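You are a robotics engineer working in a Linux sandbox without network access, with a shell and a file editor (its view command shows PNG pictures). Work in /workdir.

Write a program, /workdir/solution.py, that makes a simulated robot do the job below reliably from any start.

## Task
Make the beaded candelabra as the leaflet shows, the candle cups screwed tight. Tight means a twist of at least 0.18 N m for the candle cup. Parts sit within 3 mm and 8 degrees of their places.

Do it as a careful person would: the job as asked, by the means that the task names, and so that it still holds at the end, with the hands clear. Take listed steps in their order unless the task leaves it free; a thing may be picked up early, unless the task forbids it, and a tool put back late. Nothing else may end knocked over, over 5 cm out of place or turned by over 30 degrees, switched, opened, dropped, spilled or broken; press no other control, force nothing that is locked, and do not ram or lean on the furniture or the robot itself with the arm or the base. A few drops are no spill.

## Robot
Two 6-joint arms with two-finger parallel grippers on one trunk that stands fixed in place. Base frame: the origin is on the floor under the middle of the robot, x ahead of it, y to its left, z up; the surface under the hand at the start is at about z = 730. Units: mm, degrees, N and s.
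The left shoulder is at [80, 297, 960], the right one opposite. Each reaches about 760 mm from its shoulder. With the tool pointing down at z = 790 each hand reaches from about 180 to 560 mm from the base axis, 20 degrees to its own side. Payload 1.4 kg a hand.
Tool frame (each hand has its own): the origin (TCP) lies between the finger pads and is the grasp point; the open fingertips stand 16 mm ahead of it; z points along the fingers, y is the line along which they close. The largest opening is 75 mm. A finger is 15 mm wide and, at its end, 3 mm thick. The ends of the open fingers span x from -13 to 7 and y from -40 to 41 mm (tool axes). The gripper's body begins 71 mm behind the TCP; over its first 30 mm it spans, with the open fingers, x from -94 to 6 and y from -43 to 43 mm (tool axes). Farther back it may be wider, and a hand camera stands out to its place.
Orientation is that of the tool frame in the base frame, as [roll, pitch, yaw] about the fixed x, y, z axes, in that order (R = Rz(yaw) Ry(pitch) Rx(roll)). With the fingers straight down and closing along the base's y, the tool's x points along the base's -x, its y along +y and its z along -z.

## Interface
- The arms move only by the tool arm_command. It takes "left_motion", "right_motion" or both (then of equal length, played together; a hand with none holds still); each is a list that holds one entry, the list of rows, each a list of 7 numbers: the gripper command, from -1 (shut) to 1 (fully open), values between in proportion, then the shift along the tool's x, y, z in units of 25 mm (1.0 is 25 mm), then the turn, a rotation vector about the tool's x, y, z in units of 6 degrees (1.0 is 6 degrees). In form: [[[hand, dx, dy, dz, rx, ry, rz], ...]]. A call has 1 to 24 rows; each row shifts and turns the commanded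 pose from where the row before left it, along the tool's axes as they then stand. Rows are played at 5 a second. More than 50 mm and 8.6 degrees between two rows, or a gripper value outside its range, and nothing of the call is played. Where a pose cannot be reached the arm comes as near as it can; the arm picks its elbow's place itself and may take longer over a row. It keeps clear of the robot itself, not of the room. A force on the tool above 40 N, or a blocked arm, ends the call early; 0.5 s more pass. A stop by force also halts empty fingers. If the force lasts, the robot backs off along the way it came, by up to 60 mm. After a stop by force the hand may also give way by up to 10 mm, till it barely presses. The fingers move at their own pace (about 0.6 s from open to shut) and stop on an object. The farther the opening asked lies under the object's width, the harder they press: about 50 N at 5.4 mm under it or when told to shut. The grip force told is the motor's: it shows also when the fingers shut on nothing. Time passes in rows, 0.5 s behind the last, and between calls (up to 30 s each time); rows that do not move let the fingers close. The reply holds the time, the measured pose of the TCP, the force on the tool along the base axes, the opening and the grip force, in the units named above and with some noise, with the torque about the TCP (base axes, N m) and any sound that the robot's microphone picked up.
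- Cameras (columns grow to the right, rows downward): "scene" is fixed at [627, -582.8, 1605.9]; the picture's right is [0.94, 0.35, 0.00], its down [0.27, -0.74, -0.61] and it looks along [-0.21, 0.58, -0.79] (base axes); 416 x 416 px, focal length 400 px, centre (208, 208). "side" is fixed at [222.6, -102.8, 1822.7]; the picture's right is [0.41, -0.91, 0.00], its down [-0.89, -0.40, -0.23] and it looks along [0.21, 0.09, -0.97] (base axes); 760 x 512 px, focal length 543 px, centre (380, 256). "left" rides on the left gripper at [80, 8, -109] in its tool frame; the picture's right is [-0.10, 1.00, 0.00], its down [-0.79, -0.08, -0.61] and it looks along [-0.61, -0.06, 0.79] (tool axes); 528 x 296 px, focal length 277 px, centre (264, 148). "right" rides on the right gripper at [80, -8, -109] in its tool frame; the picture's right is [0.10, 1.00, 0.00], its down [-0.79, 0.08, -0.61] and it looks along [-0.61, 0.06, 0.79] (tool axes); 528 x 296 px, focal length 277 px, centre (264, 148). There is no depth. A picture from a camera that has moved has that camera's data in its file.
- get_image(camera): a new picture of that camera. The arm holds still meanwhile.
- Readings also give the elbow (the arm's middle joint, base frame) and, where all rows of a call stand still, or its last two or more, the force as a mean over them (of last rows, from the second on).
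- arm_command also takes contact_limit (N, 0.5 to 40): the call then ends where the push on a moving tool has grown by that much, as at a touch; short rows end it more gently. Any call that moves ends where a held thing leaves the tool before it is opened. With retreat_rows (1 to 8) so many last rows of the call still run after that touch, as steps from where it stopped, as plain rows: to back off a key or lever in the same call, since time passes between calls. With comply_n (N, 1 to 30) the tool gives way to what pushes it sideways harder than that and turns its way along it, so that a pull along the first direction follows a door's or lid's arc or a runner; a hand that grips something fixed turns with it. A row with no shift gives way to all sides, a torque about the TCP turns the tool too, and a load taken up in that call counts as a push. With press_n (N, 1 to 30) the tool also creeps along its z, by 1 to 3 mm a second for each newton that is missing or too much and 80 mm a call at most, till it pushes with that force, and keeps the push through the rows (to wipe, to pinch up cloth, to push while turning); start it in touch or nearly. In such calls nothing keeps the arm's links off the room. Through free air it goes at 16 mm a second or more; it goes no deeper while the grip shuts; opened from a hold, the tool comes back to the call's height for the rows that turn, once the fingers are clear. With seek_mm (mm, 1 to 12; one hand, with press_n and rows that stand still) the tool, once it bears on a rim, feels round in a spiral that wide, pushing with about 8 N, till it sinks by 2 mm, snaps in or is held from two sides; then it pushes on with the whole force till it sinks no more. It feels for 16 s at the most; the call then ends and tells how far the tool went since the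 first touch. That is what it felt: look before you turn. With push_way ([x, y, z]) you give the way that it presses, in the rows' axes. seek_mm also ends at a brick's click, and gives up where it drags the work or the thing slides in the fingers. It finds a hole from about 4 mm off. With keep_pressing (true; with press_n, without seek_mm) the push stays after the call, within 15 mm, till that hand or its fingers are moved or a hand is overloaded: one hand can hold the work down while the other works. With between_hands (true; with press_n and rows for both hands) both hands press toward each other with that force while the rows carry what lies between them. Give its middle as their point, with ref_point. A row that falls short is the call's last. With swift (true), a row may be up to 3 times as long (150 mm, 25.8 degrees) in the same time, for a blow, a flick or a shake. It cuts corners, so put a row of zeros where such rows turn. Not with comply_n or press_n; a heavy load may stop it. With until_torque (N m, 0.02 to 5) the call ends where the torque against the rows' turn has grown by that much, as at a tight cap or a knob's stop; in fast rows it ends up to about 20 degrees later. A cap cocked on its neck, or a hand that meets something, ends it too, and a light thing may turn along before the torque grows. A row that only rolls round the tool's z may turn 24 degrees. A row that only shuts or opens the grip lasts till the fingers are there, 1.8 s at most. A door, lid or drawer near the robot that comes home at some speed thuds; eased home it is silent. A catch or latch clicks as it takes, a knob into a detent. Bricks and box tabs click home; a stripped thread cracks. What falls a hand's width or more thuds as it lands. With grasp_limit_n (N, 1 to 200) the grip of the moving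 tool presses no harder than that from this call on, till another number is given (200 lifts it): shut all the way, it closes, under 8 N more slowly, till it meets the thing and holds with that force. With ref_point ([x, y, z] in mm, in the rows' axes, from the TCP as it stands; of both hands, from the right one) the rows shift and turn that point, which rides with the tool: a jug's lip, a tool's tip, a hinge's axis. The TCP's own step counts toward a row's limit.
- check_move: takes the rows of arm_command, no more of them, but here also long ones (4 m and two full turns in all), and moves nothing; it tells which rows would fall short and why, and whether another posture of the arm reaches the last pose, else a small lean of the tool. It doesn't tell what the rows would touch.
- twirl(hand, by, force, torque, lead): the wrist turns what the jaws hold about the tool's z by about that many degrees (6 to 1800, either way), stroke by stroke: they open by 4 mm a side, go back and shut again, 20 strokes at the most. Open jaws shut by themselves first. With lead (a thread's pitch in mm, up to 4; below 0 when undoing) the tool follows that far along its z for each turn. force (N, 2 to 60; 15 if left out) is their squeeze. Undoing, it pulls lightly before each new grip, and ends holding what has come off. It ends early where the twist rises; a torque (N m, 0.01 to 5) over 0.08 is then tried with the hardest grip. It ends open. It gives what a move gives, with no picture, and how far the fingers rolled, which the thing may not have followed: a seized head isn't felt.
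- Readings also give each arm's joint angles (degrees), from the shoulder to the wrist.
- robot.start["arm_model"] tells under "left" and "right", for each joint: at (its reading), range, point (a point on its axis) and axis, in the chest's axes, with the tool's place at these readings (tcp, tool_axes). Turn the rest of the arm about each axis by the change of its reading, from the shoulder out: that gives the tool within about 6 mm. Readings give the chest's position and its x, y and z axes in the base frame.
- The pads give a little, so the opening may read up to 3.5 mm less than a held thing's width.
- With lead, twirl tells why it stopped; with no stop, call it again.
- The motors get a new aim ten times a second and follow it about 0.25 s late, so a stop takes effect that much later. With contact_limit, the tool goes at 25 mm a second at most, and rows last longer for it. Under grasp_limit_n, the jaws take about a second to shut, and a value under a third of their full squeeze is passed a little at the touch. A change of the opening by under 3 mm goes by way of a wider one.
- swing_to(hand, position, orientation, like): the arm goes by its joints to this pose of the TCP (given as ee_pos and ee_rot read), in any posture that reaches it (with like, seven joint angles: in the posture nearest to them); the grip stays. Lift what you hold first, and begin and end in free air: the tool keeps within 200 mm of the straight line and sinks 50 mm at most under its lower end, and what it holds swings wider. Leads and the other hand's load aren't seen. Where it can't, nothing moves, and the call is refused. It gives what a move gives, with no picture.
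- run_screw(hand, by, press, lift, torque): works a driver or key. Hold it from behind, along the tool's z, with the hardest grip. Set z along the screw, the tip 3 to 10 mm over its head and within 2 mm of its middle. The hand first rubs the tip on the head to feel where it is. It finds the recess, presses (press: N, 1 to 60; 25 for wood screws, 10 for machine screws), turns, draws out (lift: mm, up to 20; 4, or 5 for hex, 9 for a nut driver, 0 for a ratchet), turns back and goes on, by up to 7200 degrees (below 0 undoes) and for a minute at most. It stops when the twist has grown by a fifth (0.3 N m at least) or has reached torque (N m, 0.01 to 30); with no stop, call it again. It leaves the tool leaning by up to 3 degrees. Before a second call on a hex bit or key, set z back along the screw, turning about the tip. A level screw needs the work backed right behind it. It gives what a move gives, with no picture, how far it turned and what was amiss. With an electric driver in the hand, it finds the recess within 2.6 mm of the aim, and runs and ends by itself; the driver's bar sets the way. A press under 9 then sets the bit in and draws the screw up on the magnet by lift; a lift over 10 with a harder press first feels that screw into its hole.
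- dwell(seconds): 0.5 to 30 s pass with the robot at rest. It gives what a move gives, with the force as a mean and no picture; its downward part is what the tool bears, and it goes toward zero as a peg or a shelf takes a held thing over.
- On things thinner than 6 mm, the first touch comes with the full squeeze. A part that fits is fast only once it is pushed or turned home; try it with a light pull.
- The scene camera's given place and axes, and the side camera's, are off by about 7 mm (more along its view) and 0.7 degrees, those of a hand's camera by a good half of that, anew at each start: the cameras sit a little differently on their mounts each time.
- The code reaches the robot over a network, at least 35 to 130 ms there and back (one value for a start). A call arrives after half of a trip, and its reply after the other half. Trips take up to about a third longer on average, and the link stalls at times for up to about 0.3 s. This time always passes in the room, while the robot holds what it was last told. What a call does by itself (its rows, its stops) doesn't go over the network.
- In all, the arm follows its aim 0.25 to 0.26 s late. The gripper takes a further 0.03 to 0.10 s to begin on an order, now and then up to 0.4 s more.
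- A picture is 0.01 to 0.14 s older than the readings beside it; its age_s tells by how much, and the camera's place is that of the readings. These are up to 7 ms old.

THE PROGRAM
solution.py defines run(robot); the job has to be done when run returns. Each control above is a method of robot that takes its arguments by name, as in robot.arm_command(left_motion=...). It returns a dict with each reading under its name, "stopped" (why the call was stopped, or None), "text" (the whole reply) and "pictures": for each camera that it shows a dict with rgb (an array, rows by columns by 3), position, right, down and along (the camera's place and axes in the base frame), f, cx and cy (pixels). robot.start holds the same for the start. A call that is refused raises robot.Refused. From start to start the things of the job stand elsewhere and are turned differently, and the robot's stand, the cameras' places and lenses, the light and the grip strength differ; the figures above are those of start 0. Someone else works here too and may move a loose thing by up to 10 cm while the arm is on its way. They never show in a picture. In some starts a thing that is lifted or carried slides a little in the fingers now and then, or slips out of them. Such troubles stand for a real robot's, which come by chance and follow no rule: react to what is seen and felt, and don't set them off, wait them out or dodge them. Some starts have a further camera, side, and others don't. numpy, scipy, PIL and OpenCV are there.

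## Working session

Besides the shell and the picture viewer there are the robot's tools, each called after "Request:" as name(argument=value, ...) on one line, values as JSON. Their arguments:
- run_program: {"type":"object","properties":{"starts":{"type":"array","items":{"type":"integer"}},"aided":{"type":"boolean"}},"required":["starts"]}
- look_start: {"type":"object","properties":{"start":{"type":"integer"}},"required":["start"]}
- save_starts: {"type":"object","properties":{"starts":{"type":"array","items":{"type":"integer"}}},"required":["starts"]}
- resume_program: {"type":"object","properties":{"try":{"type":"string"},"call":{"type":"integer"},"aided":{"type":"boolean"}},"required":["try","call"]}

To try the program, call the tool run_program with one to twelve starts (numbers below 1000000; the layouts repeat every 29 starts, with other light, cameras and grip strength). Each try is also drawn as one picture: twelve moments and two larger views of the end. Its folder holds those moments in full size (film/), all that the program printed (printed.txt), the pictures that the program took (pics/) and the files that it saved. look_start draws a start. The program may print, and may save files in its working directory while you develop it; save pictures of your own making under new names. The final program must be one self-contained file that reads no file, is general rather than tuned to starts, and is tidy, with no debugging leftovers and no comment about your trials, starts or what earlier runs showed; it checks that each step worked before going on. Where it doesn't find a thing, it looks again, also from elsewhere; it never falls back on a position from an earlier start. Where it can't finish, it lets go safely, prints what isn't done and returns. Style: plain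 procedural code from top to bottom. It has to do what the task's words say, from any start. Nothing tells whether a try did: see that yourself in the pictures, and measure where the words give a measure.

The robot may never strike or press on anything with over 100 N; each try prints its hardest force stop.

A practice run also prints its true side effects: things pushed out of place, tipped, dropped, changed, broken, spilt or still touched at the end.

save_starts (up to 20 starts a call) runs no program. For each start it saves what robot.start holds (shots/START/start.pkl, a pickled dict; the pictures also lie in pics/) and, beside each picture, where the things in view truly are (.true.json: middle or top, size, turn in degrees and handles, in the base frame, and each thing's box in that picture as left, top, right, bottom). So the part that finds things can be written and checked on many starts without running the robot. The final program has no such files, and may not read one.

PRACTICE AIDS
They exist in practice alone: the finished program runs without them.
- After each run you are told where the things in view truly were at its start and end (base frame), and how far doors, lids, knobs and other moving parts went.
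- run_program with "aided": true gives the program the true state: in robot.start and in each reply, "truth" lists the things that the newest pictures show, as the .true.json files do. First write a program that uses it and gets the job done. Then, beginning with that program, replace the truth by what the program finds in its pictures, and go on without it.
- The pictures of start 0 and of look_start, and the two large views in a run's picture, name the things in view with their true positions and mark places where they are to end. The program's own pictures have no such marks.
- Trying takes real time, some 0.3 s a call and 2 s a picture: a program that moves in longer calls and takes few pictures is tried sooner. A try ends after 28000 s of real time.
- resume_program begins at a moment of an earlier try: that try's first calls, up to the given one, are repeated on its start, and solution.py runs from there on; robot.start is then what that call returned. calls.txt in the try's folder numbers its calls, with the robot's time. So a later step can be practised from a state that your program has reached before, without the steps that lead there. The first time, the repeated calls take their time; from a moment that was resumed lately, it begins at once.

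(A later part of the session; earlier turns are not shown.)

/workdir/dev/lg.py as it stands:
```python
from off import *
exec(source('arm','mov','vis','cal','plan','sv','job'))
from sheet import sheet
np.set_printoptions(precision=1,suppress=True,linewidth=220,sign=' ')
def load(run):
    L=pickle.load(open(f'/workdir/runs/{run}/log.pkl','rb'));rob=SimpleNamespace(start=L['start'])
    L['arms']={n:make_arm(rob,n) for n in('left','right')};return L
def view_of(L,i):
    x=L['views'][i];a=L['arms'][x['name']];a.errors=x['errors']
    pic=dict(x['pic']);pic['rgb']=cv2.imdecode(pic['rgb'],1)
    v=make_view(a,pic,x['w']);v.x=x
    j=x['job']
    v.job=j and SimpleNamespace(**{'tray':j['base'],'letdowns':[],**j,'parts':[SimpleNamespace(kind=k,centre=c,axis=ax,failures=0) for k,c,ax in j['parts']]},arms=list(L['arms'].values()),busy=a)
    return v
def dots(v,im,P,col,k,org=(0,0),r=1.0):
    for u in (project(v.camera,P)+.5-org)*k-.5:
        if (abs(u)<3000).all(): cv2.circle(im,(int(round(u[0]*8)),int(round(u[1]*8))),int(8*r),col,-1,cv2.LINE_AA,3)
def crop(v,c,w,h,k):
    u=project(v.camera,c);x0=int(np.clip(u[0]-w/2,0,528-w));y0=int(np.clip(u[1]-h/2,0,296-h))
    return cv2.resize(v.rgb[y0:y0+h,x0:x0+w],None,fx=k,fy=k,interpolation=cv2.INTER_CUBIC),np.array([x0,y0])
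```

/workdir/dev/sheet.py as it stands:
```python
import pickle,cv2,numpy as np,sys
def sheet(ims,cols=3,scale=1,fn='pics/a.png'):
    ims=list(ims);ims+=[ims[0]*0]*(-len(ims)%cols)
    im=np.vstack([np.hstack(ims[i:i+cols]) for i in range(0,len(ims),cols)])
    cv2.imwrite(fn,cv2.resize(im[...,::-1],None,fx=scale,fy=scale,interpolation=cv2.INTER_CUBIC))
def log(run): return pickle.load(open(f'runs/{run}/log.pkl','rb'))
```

```bash
cd /workdir && cat dev/w2.py; python3 dev/w2.py 013_start6 78 133 | cut -c1-230; ls runs/013_start6 runs/013_start6/film
```

```text
from lg import *
L=load(sys.argv[1]);t0,t1=map(float,sys.argv[2:4])
for c in L['calls']:
    if t0<c['t']<t1:
        a=L['arms'][c['name']];p,R=forward(a,c['q']);pa,Ra=forward(a,c['aim'])
        print(f"{c['t']:6.1f} {c['who'][:12]:12s} {'S' if c['stop'] else ' '} aim",c['aim'],'lag',c['aim']-c['q'],'p',p,'dp',p-pa,'F',np.array(c['F']),c['w'])
  80.7 travel<take    aim [ 24.2  43.9  51.8  43.    1.    0.7] lag [ 0.  -0.3  0.6 -0.5  0.3 -0.1] p [586.3 -60.3 976.5] dp [ 0.4 -0.7 -0.2] F [-5.1 -2.8 -1.3] 40.9
  82.3 travel<take    aim [ 24.3  63.   51.9  23.6   1.    0.7] lag [-0.1 -0.1  0.7 -1.   0.4 -0.2] p [631.  -38.7 822.7] dp [-0.7 -0.8  0.9] F [-6.  -3.6 -0.2] 40.9
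  85.0 take<fit_par   aim [ 24.5  71.7  43.1  23.7   0.9   0.9] lag [ 0.1 -0.5  1.1 -0.8  0.3  0. ] p [646.2 -31.  785.9] dp [ 1.1 -1.2  0.2] F [-5.8 -2.3  0. ] 40.9
  85.8 steer<take     aim [ 24.7  71.8  43.7  22.9   0.8   1. ] lag [ 0.1 -0.6  1.1 -1.   0.2  0.1] p [644.4 -30.5 780.2] dp [ 0.3 -1.9 -1.3] F [-4.6 -2.5  0. ] 40.9
  86.8 shut_jaws<ta   aim [ 24.7  71.8  43.7  22.9   0.8   1. ] lag [ 0.  -0.5  0.6 -0.6  0.2  0.2] p [644.  -29.9 779.3] dp [-0.1 -1.3 -2.2] F [ 3.6  1.8  1.4] 26.7
  88.1 withdraw<tak   aim [ 24.6  63.1  51.9  23.5   0.8   1. ] lag [ 0.  -0.6  0.7 -1.2  0.4  0.1] p [628.4 -37.6 816.4] dp [-2.  -2.6 -4.8] F [-0.9 -0.2 -2.1] 26.7
  89.8 travel<threa   aim [ 24.5  43.5  52.1  43.5   0.8   0.9] lag [-0.  -0.2 -0.3  0.2  0.2  0.1] p [582.5 -58.6 973.1] dp [ 0.2 -0.5 -3.5] F [-0.5  1.1 -2.2] 26.7
  91.4 travel<threa   aim [ 36.5  37.   66.6  34.9   1.    1. ] lag [ 0.2 -0.6  1.1 -1.1 -0.   0. ] p [ 507.2   32.1  961.5] dp [ 1.2 -1.9 -0.6] F [-0.9 -0.9 -1.4] 26.7
  92.7 thread<fit_p   aim [ 36.4  44.2  57.3  37.1   1.    1. ] lag [ 0.3  0.3  1.6 -2.7  1.8  0.3] p [ 527.5   39.2  957.5] dp [ 1.4 -9.5  7. ] F [-5.7 -6.7  7.1] 26.7
  94.1 steer<feel_f   aim [ 37.2  43.8  60.6  34.2   0.5   1.6] lag [ 0.2  0.5  1.7  0.1  3.2  0.8] p [ 533.4   48.   955.3] dp [12.2 -5.6 16.6] F [-2.7 -3.   8.7] 26.7
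  95.0 steer<feel_f   aim [ 37.7  40.5  69.2  28.8   0.2   2. ] lag [-0.  -0.3  2.  -2.4  0.6  0.1] p [ 508.8   47.5  929.9] dp [ 0.2 -1.8  4.4] F [-0.1 -0.4  4.8] 26.7
  98.3 feel_for_tip   aim [ 37.9  40.6  71.1  26.9   0.1   2.1] lag [ 0.  -0.   0.7 -2.   0.3  0.1] p [ 504.3   46.7  917. ] dp [-2.7 -3.2  0.3] F [-5.6 -4.   2.3] 26.7
 100.2 feel_for_tip   aim [ 37.8  37.5  77.8  23.2   0.2   2. ] lag [ 0.  -0.4  0.9 -1.1  0.   0. ] p [ 496.5   40.6  909.1] dp [-0.2 -0.4 -0.2] F [ 2.9  1.5 -0.6] 26.7
 102.2 thread<fit_p   aim [ 37.7  36.1  70.9  31.6   0.2   2. ] lag [-0.1 -0.5  0.9 -0.6  0.1 -0. ] p [ 497.2   41.   950.4] dp [ 0.7  1.   0.2] F [-1.1 -1.8 -1.4] 26.7
 103.2 steer<thread   aim [ 36.1  42.   60.9  35.6   1.2   0.7] lag [-0.1 -0.3  1.1 -2.  -0.2 -0.2] p [ 518.    41.7  950.5] dp [-4.1 -0.3 -0.3] F [-7.1 -4.  -0.3] 26.7
 104.7 steer<feel_f   aim [34.6 45.3 56.4 36.9  2.1 -0.5] lag [-0.2 -0.1  1.  -1.7 -0.4 -0.4] p [ 533.7   39.1  947.9] dp [-4.8  1.5  1.8] F [ 1.   2.4  1.7] 26.7
 105.5 steer<feel_f   aim [34.4 45.  58.1 35.4  2.3 -0.6] lag [-0.2 -0.2  0.8 -2.1 -0.2 -0.5] p [ 532.9   35.6  938.6] dp [-6.3  0.  -1.5] F [ 2.7  2.4  2.3] 26.7
 108.8 feel_for_tip   aim [34.6 44.8 60.6 33.2  2.2 -0.5] lag [-0.1  0.1  0.3 -2.5  0.3 -0.2] p [ 530.7   31.9  928.4] dp [-6.9 -4.3 -2.9] F [-4.3 -3.4 -0.2] 26.7
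 110.3 feel_for_tip   aim [34.4 42.9 65.4 30.2  2.3 -0.6] lag [-0.2 -0.4  0.7 -2.3  0.4 -0.3] p [ 527.1   29.1  920. ] dp [-5.8 -2.1 -4. ] F [ 1.4  0.5  1.7] 26.7
 111.9 thread<fit_p   aim [34.5 40.9 62.9 34.8  2.2 -0.5] lag [-0.2 -0.4  0.3 -2.7  0.5 -0.2] p [ 519.3   24.1  942.9] dp [-7.7 -4.6 -7.3] F [ 1.3  1.5 -0.6] 26.7
 113.0 steer<thread   aim [34.8 47.5 50.1 42.9  2.  -0.4] lag [ 0.1 -0.3  1.  -3.   1.9  0.1] p [ 533.4   27.8  949.3] dp [ -2.9 -10.2  -2.3] F [-6.4 -7.9 -3.9] 26.7
 114.7 steer<feel_f   aim [ 36.3  49.3  47.9  43.4   1.1   0.8] lag [ 0.5 -0.1  1.8 -3.   4.2  1.1] p [ 538.6   34.1  952. ] dp [  5.9 -17.9   4.4] F [-3.9 -8.7  0.4] 26.6
 115.5 steer<feel_f   aim [ 37.7  47.9  52.7  39.9   0.3   2. ] lag [ 0.  -0.5  1.7 -1.6  1.8  0.2] p [ 525.9   55.7  939.1] dp [ 3.3 -4.9  2.3] F [ 4.3  3.2  1.3] 26.7
 118.9 feel_for_tip   aim [ 37.8  47.6  55.4  37.6   0.2   2.1] lag [-0.3 -0.3  1.7 -0.5 -0.2 -0.2] p [ 521.8   66.6  934.7] dp [ 0.8  5.4  6.7] F [-4.6 -2.1 -1.5] 26.7
 120.5 feel_for_tip   aim [ 37.7  50.8  51.2  38.6   0.3   2. ] lag [-0.4 -0.2  1.8  0.3 -0.4 -0.3] p [ 532.2   74.8  931.5] dp [  2.4   8.8  10.5] F [-5.3 -1.4  1.8] 26.7
 122.4 thread<fit_p   aim [ 38.2  55.6  35.5  49.4   0.    2.4] lag [-0.1 -1.5  3.8 -0.4  0.3 -0. ] p [ 538.7   79.7  958. ] dp [ 6.5  5.1  7.4] F [-3.3 -3.1 -2. ] 26.7
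 123.7 steer<thread   aim [ 35.4  44.7  56.1  38.7   1.7   0.2] lag [-0.1  0.8 -0.8  1.9 -0.6 -0.3] p [ 532.    44.8  956.5] dp [ 2.1  4.6  6.8] F [ 3.1  2.1  5. ] 26.7
 125.3 steer<feel_f   aim [35.  39.1 67.7 32.6  1.9 -0.2] lag [-0.2  1.  -0.1  7.3 -0.9 -0.6] p [ 534.    45.2  966.8] dp [ 17.6  19.   27. ] F [  1.9   4.1  10.1] 26.7
 126.4 steer<feel_f   aim [34.6 33.9 81.8 23.9  2.1 -0.5] lag [-0.3  1.6 -0.1 12.9 -1.4 -1. ] p [ 529.1   41.2  963.4] dp [ 31.   31.6  47.4] F [  1.3   2.7  14.2] 26.7
 129.7 feel_for_tip   aim [34.8 34.1 83.4 22.   2.  -0.3] lag [-0.2  2.1 -0.1 13.1 -1.7 -0.8] p [ 529.    41.3  960.9] dp [ 32.5  31.1  53.7] F [-4.5 -1.2 18.2] 26.7
 131.9 feel_for_tip   aim [34.7 39.7 75.9 23.9  2.1 -0.4] lag [-0.2  2.2  0.6 12.8  0.1 -0.7] p [ 552.6   50.5  959.6] dp [ 37.1  28.1  59.3] F [-3.6 -3.4 21.7] 26.6
runs/013_start6:
calls.txt
film
film.png
log.pkl
out.txt
pics
printed.txt
solution.py

runs/013_start6/film:
00_0s.png
01_24s.png
02_46s.png
03_71s.png
04_94s.png
05_119s.png
06_148s.png
07_186s.png
08_233s.png
09_289s.png
10_360s.png
11_432s.png
```

```bash
cd /workdir && cat dev/w4.py dev/lg.py; python3 dev/w2.py 013_start6 24 52 | cut -c1-200
```

```text
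from lg import *
# usage: w4 run:i,j,k run:...   crops round the fingertips
ims=[];k=2
for a in sys.argv[1:]:
    run,idx=a.split(':');L=load(run)
    for i in map(int,idx.split(',')):
        v=view_of(L,i);im=cv2.resize(v.rgb[:200,164:364],None,fx=1.5,fy=1.5,interpolation=cv2.INTER_CUBIC)[::-1,::-1].copy()
        cv2.putText(im,f'{run[9:]}:{i}',(3,14),0,.5,(255,0,255),2);ims.append(im)
sheet(ims,min(5,len(ims)),1)
from off import *
exec(source('arm','mov','vis','cal','plan','sv','job'))
from sheet import sheet
np.set_printoptions(precision=1,suppress=True,linewidth=220,sign=' ')
def load(run):
    L=pickle.load(open(f'/workdir/runs/{run}/log.pkl','rb'));rob=SimpleNamespace(start=L['start'])
    L['arms']={n:make_arm(rob,n) for n in('left','right')};return L
def view_of(L,i):
    x=L['views'][i];a=L['arms'][x['name']];a.errors=x['errors']
    pic=dict(x['pic']);pic['rgb']=cv2.imdecode(pic['rgb'],1)
    v=make_view(a,pic,x['w']);v.x=x
    j=x['job']
    v.job=j and SimpleNamespace(**{'tray':j['base'],'letdowns':[],**j,'parts':[SimpleNamespace(kind=k,centre=c,axis=ax,failures=0) for k,c,ax in j['parts']]},arms=list(L['arms'].values()),busy=a)
    return v
def dots(v,im,P,col,k,org=(0,0),r=1.0):
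    for u in (project(v.camera,P)+.5-org)*k-.5:
        if (abs(u)<3000).all(): cv2.circle(im,(int(round(u[0]*8)),int(round(u[1]*8))),int(8*r),col,-1,cv2.LINE_AA,3)
def crop(v,c,w,h,k):
    u=project(v.camera,c);x0=int(np.clip(u[0]-w/2,0,528-w));y0=int(np.clip(u[1]-h/2,0,296-h))
    return cv2.resize(v.rgb[y0:y0+h,x0:x0+w],None,fx=k,fy=k,interpolation=cv2.INTER_CUBIC),np.array([x0,y0])
  24.1 feel_for_tip S aim [-28.1  45.2  58.2  47.9   0.4   4. ] lag [-0.  -0.2  0.4 -0.4  0.2 -0.6] p [ 535.    50.9  915.7] dp [-0.  0.  0.] F [-3.   1.7 -1.2] 25.9
  26.0 turn_cup<scr   aim [-23.7  59.2  31.8  71.9 -24.6  52.4] lag [ 0.1 -1.7  0.8 -2.3 -0.2  0.2] p [ 528.9   52.5  901.4] dp [ -7.9   3.4 -12.6] F [ 5.4 -3.8 -3.9] 25.9
  27.9 a_turn2<scre   aim [-23.7  59.2  31.8  71.9 -24.6  52.4] lag [-0.  -0.2  0.9 -0.   0.2  0.2] p [ 538.8   47.7  917.3] dp [ 2.  -1.4  3.3] F [ 3.4 -1.6  7.8] 25.8
  29.1 open_jaws<sc   aim [-23.7  59.2  31.8  71.9 -24.6  52.4] lag [ 0.  -0.7  1.4 -0.6  0.2  0.1] p [ 537.8   47.8  914.7] dp [ 1.  -1.3  0.7] F [ 1.4 -0.8  1.5] 37.8
  31.0 turn_cup<scr   aim [-28.1  45.2  58.3  47.9   0.    4.5] lag [-0.2 -0.7  0.2 -0.4  0.2 -0.4] p [ 534.8   52.6  910.5] dp [-0.2  1.7 -5.1] F [ 0.6 -0.5 -1. ] 37.8
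  32.3 screw<fit_pa   aim [-28.1  34.6  81.   24.7   0.4   3.8] lag [-0.  -0.8  1.2 -0.7  0.1 -0.2] p [ 536.9   50.   911.3] dp [ 1.9 -0.6 -1.4] F [ 2.9 -1.3  0.3] 37.8
  34.8 turn_cup<scr   aim [-36.8  62.   28.   77.5  41.2 -62.7] lag [-0.2 -2.1  3.4 -3.3  0.1 -0.3] p [ 526.5   52.9  915.8] dp [-3.5  4.5 -4. ] F [ 4.5 -2.7 -0.1] 37.9
  35.8 shut_jaws<sc   aim [-36.8  62.   28.   77.5  41.2 -62.7] lag [-0.2 -1.2  2.7 -2.7 -0.4 -0.5] p [ 528.1   53.4  921.1] dp [-1.9  5.   1.3] F [ 1.4 -1.3  4.6] 25.3
  40.5 turn_cup<scr   aim [-19.9  62.3  28.1  77.5 -40.1  70.5] lag [-0.1 -3.2  5.4 -4.6  1.1  0.3] p [ 529.4   48.   911.7] dp [-6.   0.2 -3.2] F [-1.2  1.   0.1] 25.3
  41.7 open_jaws<sc   aim [-19.9  62.3  28.1  77.5 -40.1  70.5] lag [-0.1 -3.1  5.5 -3.3  0.3  0.1] p [ 535.3   47.7  912.5] dp [-0.1 -0.1 -2.4] F [ 3.7 -1.8 -0.6] 38.4
  45.6 turn_cup<scr   aim [-36.8  62.   28.2  77.4  41.2 -62.7] lag [-0.3 -1.   1.  -1.5  0.2 -0.7] p [ 527.5   52.9  914.3] dp [-2.5  4.5 -5.2] F [ 2.9 -2.6 -0.3] 38.4
  46.9 shut_jaws<sc   aim [-36.8  62.   28.2  77.4  41.2 -62.7] lag [-0.   0.9  0.7  2.5 -2.4 -0.1] p [ 542.9   47.3  936.4] dp [12.9 -1.1 16.9] F [ 0.5 -0.2 12.7] 0.0
  49.1 turn_cup<scr   aim [-28.3  34.4  81.8  24.1   0.5   3.7] lag [-0.2  0.4  0.3  8.2 -0.2  0.2] p [ 560.7   37.2  935.8] dp [ 27.6 -12.8  24.9] F [ 0.3 -1.2  4.5] 0.0
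  50.4 withdraw<scr   aim [-28.3  26.2  92.1  22.    0.5   3.7] lag [-0.2 -0.1 -0.   4.2  1.5  0.3] p [ 514.4   57.2  929. ] dp [12.  -9.6  8.4] F [ 3.7 -3.1  3.1] 0.0
  51.8 travel<inspe   aim [-28.   26.4  87.9  34.1   0.4   4. ] lag [-0.  -0.4  0.3 -3.1 -0.5  0.2] p [ 471.    87.6  916.9] dp [-9.3  6.7 -5.8] F [ 0.4 -0.1  1.1] 0.0
```

View /workdir/runs/013_start6/film.png

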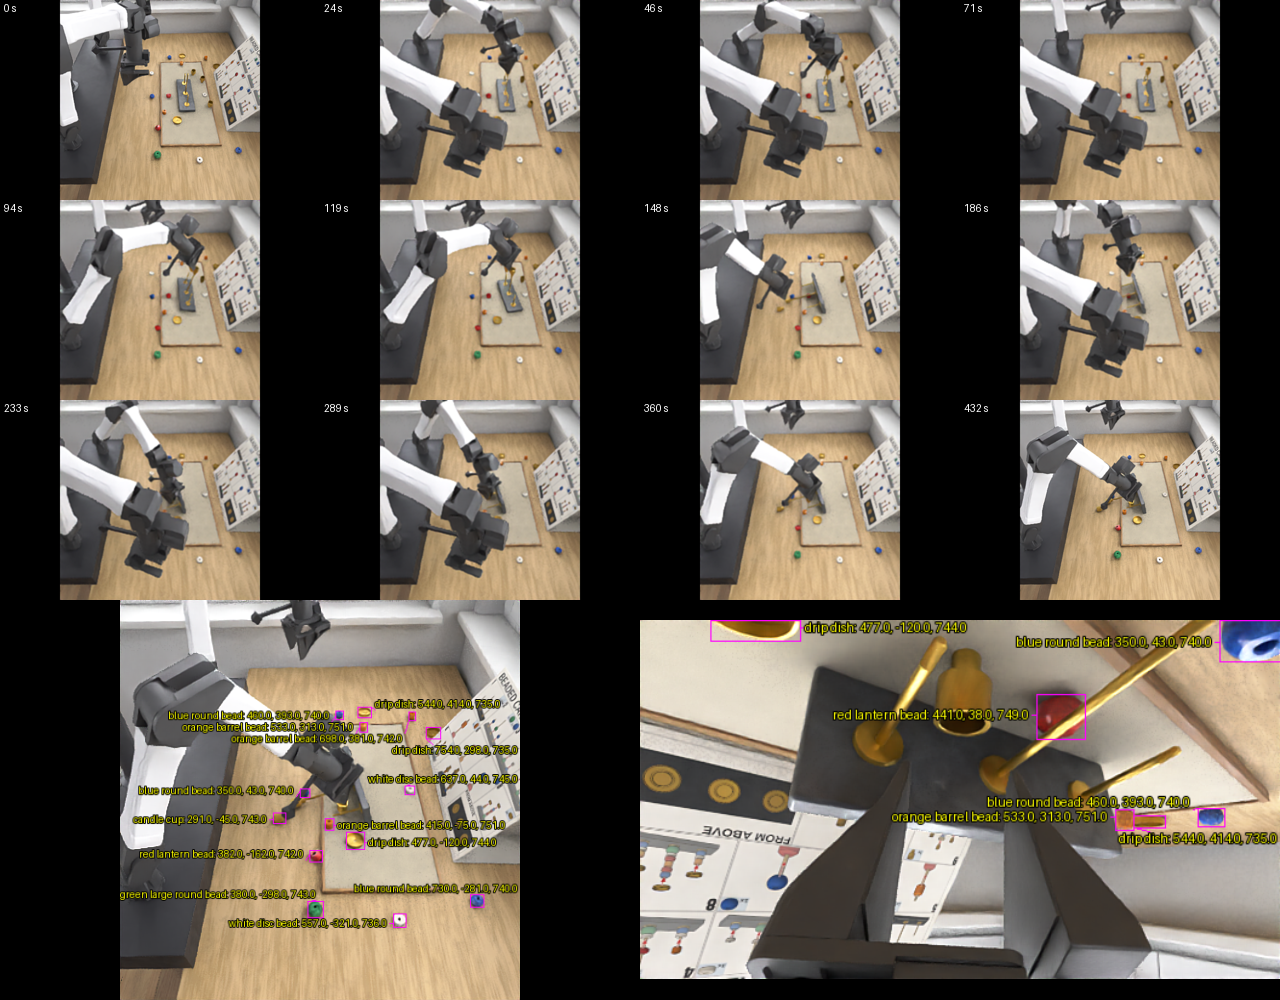

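```bash
cd /workdir && cat > dev/w16.py <<'E'
from lg import *
# usage: w16 run:i,j ...  whole views, turned upright
ims=[]
for a in sys.argv[1:]:
    run,idx=a.split(':');L=load(run)
    for i in map(int,idx.split(',')):
        v=view_of(L,i);im=v.rgb[::-1,::-1,].copy()[:, 64:464]
        cv2.putText(im,f'{run[9:]}:{i}',(3,14),0,.5,(255,0,255),2);ims.append(im)
sheet(ims,min(4,len(ims)),1)
E
python3 dev/w16.py 013_start6:2,3,4,5,6,17 013_start5:2,3,4,5,6,7
```

```text
(no output)
```

View /workdir/pics/a.png

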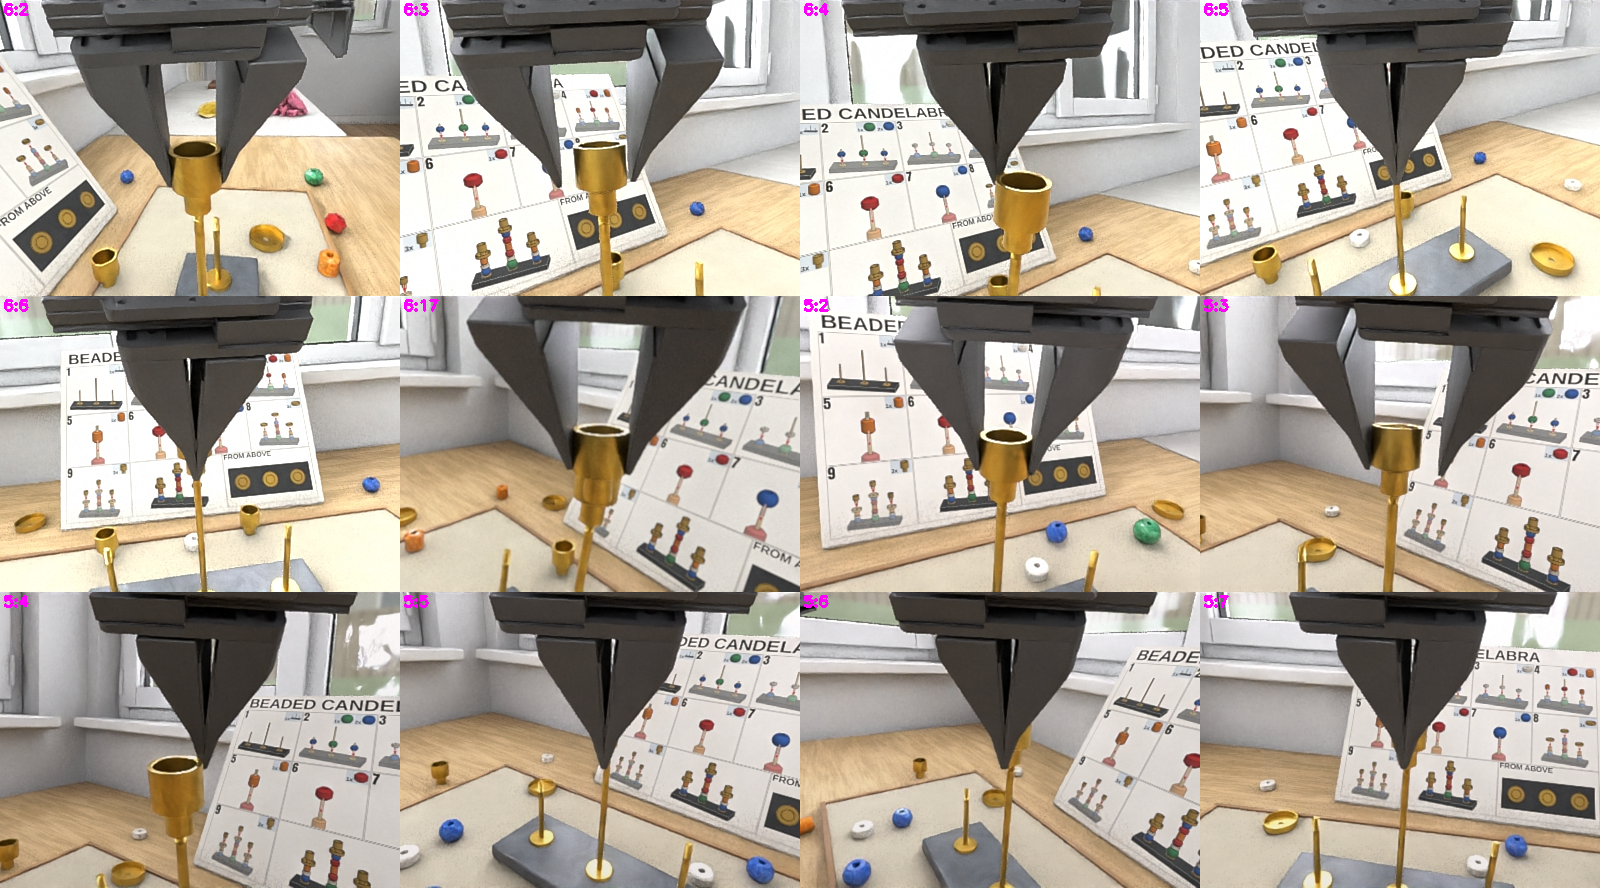

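```bash
cd /workdir && grep -h TEXT runs/01[23]_*/out.txt | sed 's/^.*TEXT//' | cut -c1-150 | sed 's/[0-9.-]\+/N/g' | sort | uniq -c | sort -rn | head; grep -n -A42 'PLAN white (0,)' runs/012_start5/out.txt | cut -c1-150 | grep -v 'stop feel' | head -30
```

```text
49: 197.5 #158 PLAN white (0,) left [ 742.5  212.1  736. ] h-31 t53 lift 0 cost 3.9 onto -37
50- 203.8 #161  look v42 0.92 moved [-0.4 -1.  -1.3] axis [ 0.  0.  1.] err [-1.   1.1 -1.3] tilt 0
51- 209.2 #165  take [ 2.2 -0.  12.4] w 23.2
52- 214.0 #169  held v43 0.33 [  2.4   0.7  13.5] lean [ 2.9 -2.1] err [-0.8  1.1 -1.3] tilt 1
53- 214.0 #169  rod 0.53 [-0.3  0.1 -1.8] hl [-0.3 -0.1 -1.8]
54- 220.1 #173  FEEL white False [ 7.4  3.1 -0.2] F [-3.8, 3.8, 7.9]
55- 222.4 #176  held v44 0.39 [ 2.1 -0.2 13.3] lean [ 4.1 -1.2] err [-2.2  0.4  0.4] tilt 1
56- 222.4 #176  rod 0.56 [-1.1 -1.1 -1. ] hl [-0.2 -1.5 -1. ]
57- 228.5 #180  FEEL white False [ 6.1  3.  -1.1] F [-2.1, 2.2, 7.0]
58- 230.9 #183  held v45 0.40 [ 2.1 -0.6 13.3] lean [ 4.1 -0.2] err [-2.6 -1.2  0.8] tilt 1
59- 230.9 #183  rod 0.59 [-1.5 -1.1 -0.6] hl [-0.5 -1.8 -0.6]
60- 237.0 #187  FEEL white True [ -1.7   0.1 -10.6] F [-0.8, 0.4, 0.6]
61- 243.9 #191  seen v46 0.80 1.1 err [ 0.5 -0.2 -1. ] tilt 0
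62- 243.9 #191 == FIT white 0 True cpu 14
63- 243.9 #191 PLAN orange (1,) left [ 372.8  190.1  736.7] h-7 t38 lift 0 cost -0.9 onto -31
64- 248.1 #194  look v47 0.76 moved [ 0.8 -0.4  4.1] axis [ 1.   0.3  0. ] err [ 0.6 -1.3  0.8] tilt 90
65- 248.1 #194  take None
66- 248.1 #194 PLAN orange (1,) left [ 459.5 -159.5  750.9] h-49 t38 lift 0 cost 2.1 onto -31
67- 251.4 #196  look v48 0.99 moved [-0.5  0.1 -0.1] axis [ 0.  0.  1.] err [-1.1 -0.4 -0.2] tilt 0
68- 256.7 #200  take [ 4.8 -0.   8.9] w 19.6
69- 262.2 #205  held v49 0.97 [ 4.3  0.   7.6] lean [ 0.  -0.3] err [-1.3  0.6 -0.4] tilt 0
70- 262.2 #205  rod 0.52 [-0.5 -0.3 -0.5] hl [-0.3 -0.5 -0.5]
71- 268.5 #209  FEEL orange True [ -0.5  -0.2 -11.9] F [0.4, -0.2, 0.8]
72- 273.5 #213  seen v50 0.76 -0.1 err [-0.4 -0.2 -1. ] tilt 0
73- 273.5 #213 == FIT orange 1 True cpu 17
74- 273.5 #213 PLAN orange (-1,) right [ 513.1 -209.4  750.7] h11 t32 lift 0 cost -1.1 onto 20
75- 279.2 #216  look v51 1.08 moved [ 0.3  0.7  0.4] axis [ 0.  0.  1.] err [-0.6  0.3  0.1] tilt 0
76- 284.9 #220  take [ 4.1  0.   8.6] w 19.8
77- 288.2 #224  held v52 0.90 [ 3.6 -0.   9.5] lean [-0.3 -0.5] err [-0.4  0.5 -0.2] tilt 0
78- 288.2 #224  rod 0.52 [-0.1  1.5 -0. ] hl [ 0.4  1.5 -0. ]
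```

```bash
cd /workdir && cat dev/vis.py
```

```text
# ---------------------------------------------------------------- shapes

def ball(radius, height):
    return [(np.sqrt(radius ** 2 - z ** 2), z) for z in np.linspace(-height / 2, height / 2, 9)]


def shape(colour, *solids, marks=None, hold=0):
    """A thing of revolution: convex solids of (radius, height) rings, the circles seen on its face,
    and the height at which the fingers take it."""
    rings = np.array([ring for solid in solids for ring in solid], float)
    return SimpleNamespace(colour=colour, solids=solids, rings=rings, radius=rings[:, 0].max(), half=rings[-1, 1],
                           marks=[(3.7, rings[-1, 1])] if marks is None else marks, hold=hold)


SHAPES = {
    "blue": shape("blue", ball(13.3, 21)),
    "green": shape("green", ball(16.3, 26)),
    "red": shape("red", [(7.5, -10), (13.7, -4.3), (13.7, 4.3), (7.5, 10)]),
    "orange": shape("orange", [(6.9, -12), (10.1, -9.4), (10.1, 9.4), (6.9, 12)], hold=3),
    "white": shape("white", [(10.8, -6), (12.4, -4.7), (12.4, 4.7), (10.8, 6)], hold=1),
    "dish": shape("brass", [(19, -5), (21.8, -4), (21.8, 4), (19, 5)], marks=[(20.5, 5), (3.7, -2.5)], hold=1.5),
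    "cup": shape("brass", [(7.2, -18), (7.2, -2)], [(13, -3), (13, 18)], marks=[(11.3, 18)], hold=6),
    "collar": shape("brass", [(13.5, -1.5), (13.5, 1.5)], marks=[]),
}
CIRCLE = np.array([[np.cos(a), np.sin(a), 0] for a in np.linspace(0, 2 * np.pi, 48, endpoint=False)])
# One finger and its slide in the tool frame; y counts outward from the pad.
FINGER = np.array([[6, 0, 15], [6, 2, 15], [-5, 0, 15], [6, 7, -10], [6, 24, -56], [6, 24, -70], [6, 0, -70],
                   [-42, 0, -34], [-60, 0, -38], [-60, 24, -70]], float)
SLIDE = np.array(list(itertools.product((7, -70), (-36, 24), (-64, -85))), float)
FOCAL, PRINCIPAL = 277.0, np.array([263.5, 147.5])


def frame_of(axis):
    """A rotation that takes the vertical to this axis."""
    across = CROSS[2] @ axis
    size = np.linalg.norm(across)
    return turn((across / size if size > 1e-9 else np.array([1.0, 0, 0])) * np.degrees(np.arctan2(size, axis[2])))


def lean_of(kind, axis):
    """Degrees by which a part is off upright; a bead's two ends are alike."""
    return np.degrees(np.arccos(np.clip(axis[2] if SHAPES[kind].colour == "brass" else abs(axis[2]), -1, 1)))


def rest_height(kind, axis):
    """Height of a part's middle over its lowest point."""
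    return (SHAPES[kind].rings @ [np.hypot(axis[0], axis[1]), -axis[2]]).max()


def project(camera, points):
    local = (points - camera[0]) @ camera[1]
    return local[..., :2] / np.maximum(local[..., 2:], 1) * FOCAL + PRINCIPAL


def on_level(camera, pixel, height):
    way = np.append((pixel - PRINCIPAL) / FOCAL, 1) @ camera[1].T
    return camera[0] + way * (height - camera[0][2]) / min(way[2], -0.05)


def along_polygon(corners, count):
    """Evenly spaced points on an open polygon, and its direction at them."""
    length = np.append(0, np.cumsum(np.linalg.norm(np.diff(corners, axis=0), axis=1)))
    at = np.linspace(0, length[-1], 2 * count + 1)
    points = np.stack([np.interp(at, length, column) for column in corners.T], -1)
    return points[1::2], points[2::2] - points[:-1:2]


def inside_hull(hull, pixels, margin):
    sides = np.roll(hull, -1, 0) - hull
    outward = sides[:, ::-1] * [1, -1] / (np.linalg.norm(sides, axis=1, keepdims=True) + 1e-9)
    return (pixels @ outward.T - (hull * outward).sum(1) < -margin).all(1)


def hulls_of(camera, solids, centre, axis=UP):
    """The points of each solid that bound it in the camera's picture."""
    ring = CIRCLE @ frame_of(axis).T
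    clouds = [np.concatenate([centre + r * ring + z * axis for r, z in solid]) for solid in solids]
    return [cloud[cv2.convexHull(project(camera, cloud).astype(np.float32), returnPoints=False)[:, 0]]
            for cloud in clouds]


def silhouette(camera, hulls, covers=()):
    """Points and directions of the outer edge of these hulls, as far as no cover hides it."""
    flat = [project(camera, hull) for hull in [*hulls, *covers]]
    pieces = []
    for index, hull in enumerate(hulls):
        points, ways = along_polygon(np.vstack([hull, hull[:1]]), 48)
        pixels, shown = project(camera, points), np.ones(len(points), bool)
        for other in flat[:index] + flat[index + 1:]:
            shown &= ~inside_hull(other, pixels, -0.7)
        pieces.append((points[shown], ways[shown]))
    return [np.concatenate(column) for column in zip(*pieces)]


def outline(camera, kind, centre, axis=UP):
    """Points and directions of a part's silhouette, then the same for the marks on its face."""
    form = SHAPES[kind]
    if form.colour != "brass" and axis @ (camera[0] - centre) < 0:
        axis = -axis
    ring = CIRCLE @ frame_of(axis).T
    marks = [(np.zeros((0, 3)), np.zeros((0, 3)))]
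    for r, z in form.marks:
        sight = camera[0] - centre - z * axis
        if sight @ axis / np.linalg.norm(sight) > (0.15 if z > 0 else 0.45):
            marks.append(along_polygon(centre + z * axis + r * np.vstack([ring, ring[:1]]), 16))
    return (silhouette(camera, hulls_of(camera, form.solids, centre, axis)),
            [np.concatenate(column) for column in zip(*marks)])


# ---------------------------------------------------------------- pictures

def hand_camera(arm):
    """The hand's camera in its tool frame."""
    return arm.mount[0] + arm.errors[20:23], arm.mount[1] @ turn(arm.errors[23:26])


def finger_points(points, opening, side):
    return (points + [0, opening / 2, 0]) * [1, side, 1]


def blot(view, pixels):
    """Leave the convex patch around these pixels out of all matching."""
    cv2.fillConvexPoly(view.free, cv2.convexHull(np.round(pixels).astype(np.int32)), 0)


def settle_view(view):
    """Bring a view's camera and the mask of the gripper up to the arm's newest calibration."""
    arm = view.arm
    view.camera = camera_pose(arm, view.q, arm.errors)
    view.tool = true_pose(arm, view.q, arm.errors)
    view.free = np.ones(view.rgb.shape[:2], np.float32)
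    for side, solid in itertools.product((1, -1), (FINGER, SLIDE)):
        blot(view, project(hand_camera(arm), finger_points(solid, view.opening, side)))
    view.free = cv2.erode(view.free, np.ones((3, 3)))


def slopes_of(image):
    """Products of a picture's colour gradients, from which the slope in any direction follows."""
    contrast = (image - 0.5 * image.mean(2, keepdims=True)) / np.median(image[:110])
    dx, dy = (cv2.Scharr(contrast, cv2.CV_32F, *order) / 32 for order in ((1, 0), (0, 1)))
    return np.dstack([(dx * dx).sum(2), (dx * dy).sum(2), (dy * dy).sum(2)])


def make_view(arm, picture, opening):
    """A hand camera's picture, with its colours reckoned against the grey of the fingers."""
    place, axes = given_camera(picture)
    R = axes @ arm.mount[1].T
    view = SimpleNamespace(arm=arm, q=inverse(arm, place - R @ arm.mount[0], R), rgb=picture["rgb"], opening=opening)
    settle_view(view)
    smooth = cv2.GaussianBlur(view.rgb.astype(np.float32), (0, 0), 0.7)
    log = np.log(smooth + 8)
    tone = np.dstack([log[..., 0] - log[..., 1], log[..., 1] - log[..., 2], log.mean(2)])
    grey = tone[cv2.dilate(view.free, np.ones((11, 11))) == 0]
    view.tone = tone - np.median(grey[grey[:, 2] < np.percentile(grey[:, 2], 75)], 0)
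    view.slopes = slopes_of(smooth)
    return view


def take_view(arm):
    picture = arm.robot.get_image(camera=arm.name)["pictures"][arm.name]
    return make_view(arm, picture, width(arm))


def likeness(tone, colour):
    """From 0 to 1, how well tones (log red/green, log green/blue, log brightness) fit a colour."""
    a, b, light = np.moveaxis(tone, -1, 0)
    margins = {
        "blue": lambda: [(-a - b - 0.3) / 0.2, (-b - 0.15) / 0.15],
        "green": lambda: [(-a - 0.2) / 0.15, (b - 0.05) / 0.15],
        "red": lambda: [(a - 0.33) / 0.2, (0.3 * a - b) / 0.15],
        "orange": lambda: [(a - 0.28) / 0.12, (b - 0.38) / 0.15, (2.6 * a - 0.05 - b) / 0.2, (b - 0.6 * a) / 0.15],
        "white": lambda: [(0.06 - b) / 0.08, (b + 0.12) / 0.1, (light - 0.6) / 0.3],
        "pale": lambda: [(light - 2 * np.abs(b + 0.1) - 0.7) / 1.6],
        "brass": lambda: [(b - 2.2 * a - 0.1) / 0.2, (a + 0.1) / 0.1, (b - 0.2) / 0.15],
        "slate": lambda: [(0.03 - b) / 0.06, (b + 0.25) / 0.1, (0.9 - light) / 0.2],
    }[colour]()
    return np.clip(0.5 + np.min(margins, 0), 0, 1)


def sample(image, pixels):
    flat = pixels.reshape(len(pixels), -1, 2).astype(np.float32)
    return cv2.remap(image, flat, None, cv2.INTER_LINEAR).reshape(pixels.shape[:-1] + image.shape[2:])


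def drawn(camera, points, ways):
    """Pixels of edge points and the edge's normals there."""
    pixels = project(camera, points)
    along = project(camera, points + 0.01 * ways) - pixels
    return pixels, along[:, ::-1] * [1, -1] / (np.linalg.norm(along, axis=1, keepdims=True) + 1e-12)


def edge_strength(view, pixels, normals):
    """Slope of the picture across and along edges with these normals; pixels is (edge, place, 2)."""
    xx, xy, yy = np.moveaxis(sample(view.slopes, pixels), -1, 0)
    nx, ny = normals[:, :1], normals[:, 1:]
    across = np.maximum(xx * nx * nx + 2 * xy * nx * ny + yy * ny * ny, 0)
    return np.sqrt(across), np.sqrt(np.maximum(xx + yy - across, 0))


def edge_score(view, pixels, normals, seen=1.0):
    across, along = edge_strength(view, pixels, normals)
    weight = seen * np.ones_like(across)
    return (weight * (across - along) / (across + along + 0.02)).sum(0) / (weight.sum(0) + 2)


def shifts_within(reach):
    steps = np.arange(-np.ceil(reach), np.ceil(reach) + 1)
    grid = np.stack(np.meshgrid(steps, steps), -1).reshape(-1, 2)
    return grid[np.linalg.norm(grid, axis=1) <= reach + 0.5]


def shifted(view, centre, shift):
    """The place at the same depth that shows this many pixels away."""
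    depth = (centre - view.camera[0]) @ view.camera[1][:, 2]
    return centre + view.camera[1][:, :2] @ shift * depth / FOCAL


def match(view, kind, centre, axis=UP, reach=4):
    """Best score of a part within reach mm of a place, and where it has it; None if it can't be seen there."""
    middle, depth = project(view.camera, centre), (centre - view.camera[0]) @ view.camera[1][:, 2]
    if depth < 60 or (np.abs(middle - PRINCIPAL) > PRINCIPAL).any():
        return None
    edge, marks = outline(view.camera, kind, centre, axis)
    pixels, normals = drawn(view.camera, *edge)
    shifts = shifts_within(reach * FOCAL / depth)
    seen = sample(view.free, pixels[:, None] + shifts)
    if seen.mean() < 0.5:
        return None
    score = edge_score(view, pixels[:, None] + shifts, normals, seen)
    face = score / 2
    if len(marks[0]):
        spots, across = drawn(view.camera, *marks)
        spots = spots[:, None] + shifts
        face = edge_score(view, spots, across, sample(view.free, spots))
    score = 0.75 * score + 0.25 * face
    size, weights = np.linalg.norm(pixels - middle, axis=1).mean(), (0.3, 0.2, -0.5)
    if kind == "white":
        # Its colour is too like the tray's to count for much, but the hole is dark in its face.
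        weights = (0.15, 0.1, -0.15)
        if len(marks[0]):
            hole = spots.mean(0)
            face, middle_light = (sample(view.tone, hole + scale * (spots - hole))[..., 2] for scale in (2, 0.3))
            score += 0.3 * np.clip((np.percentile(face, 30, axis=0) - middle_light.mean(0)) / 0.5, 0, 1)
    bands = (pixels - 0.2 * size * normals, (pixels + middle) / 2, pixels + (2 + 0.1 * size) * normals)
    for sign, band in zip(weights, bands):
        spots = band[::2, None] + shifts
        seen = sample(view.free, spots)
        score += sign * (seen * likeness(sample(view.tone, spots), SHAPES[kind].colour)).sum(0) / (seen.sum(0) + 1)
    best = np.argmax(score)
    return score[best], shifted(view, centre, shifts[best])


def edge_offsets(view, pixels, normals, reach):
    """How far along its normal each edge point truly lies, and how much that can be trusted."""
    steps = np.arange(-reach, reach + 0.01, 0.25)
    across, along = edge_strength(view, pixels[:, None] + steps[:, None] * normals[:, None], normals)
    strength = np.maximum(across - 0.7 * along, 0)
    peak = np.argmax(strength * np.exp(-(steps / reach) ** 2), 1)
    top = strength[np.arange(len(peak)), peak]
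    weight = np.maximum(strength - 0.6 * top[:, None], 0) * (np.abs(steps - steps[peak][:, None]) < 1.6)
    return (weight * steps).sum(1) / (weight.sum(1) + 1e-9), top / (top + 0.03)


def slides(points, directions=np.eye(3)):
    """How points move for 1 mm along each direction."""
    return directions[:, None] + 0 * points


def spins(points, pivot, axes=np.eye(3)):
    """How points move for 1 degree about each axis."""
    return np.cross(np.radians(axes)[:, None], points - pivot)


def fit_edges(view, points, ways, motions, spread):
    """Least-squares amounts of some motions that lay edge points on the picture's edges,
    and the information matrix of the picture about those amounts."""
    amounts, prior = np.zeros(len(motions)), np.diag(1 / np.square(spread))
    for reach in (3, 2, 2):
        moved = points + np.tensordot(amounts, motions, 1)
        pixels, normals = drawn(view.camera, moved, ways)
        slope = np.einsum("mpd,pd->pm", project(view.camera, moved + 0.1 * motions) - pixels, normals) / 0.1
        offsets, trust = edge_offsets(view, pixels, normals, reach)
        trust *= sample(view.free, pixels[:, None])[:, 0]
        step = np.zeros(len(motions))
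        for scale in (3, 1, 0.6, 0.6):
            weight = trust / (1 + ((offsets - slope @ step) / scale) ** 2)
            information = slope.T * weight @ slope
            step = np.linalg.solve(information + prior, slope.T @ (weight * offsets) - prior @ amounts)
        amounts += step
    return amounts, information


def sighting(view, kind, centre, axis=UP, reach=4):
    """A part as one view shows it near a place: score, middle, and the information about that middle."""
    found = match(view, kind, centre, axis, reach)
    if found is None:
        return None
    score, centre = found
    points, ways = outline(view.camera, kind, centre, axis)[0]
    step, information = fit_edges(view, points, ways, slides(points), [15, 15, 15])
    return SimpleNamespace(view=view, kind=kind, score=score, centre=centre + step, information=information,
                           pixel=project(view.camera, centre + step))
```

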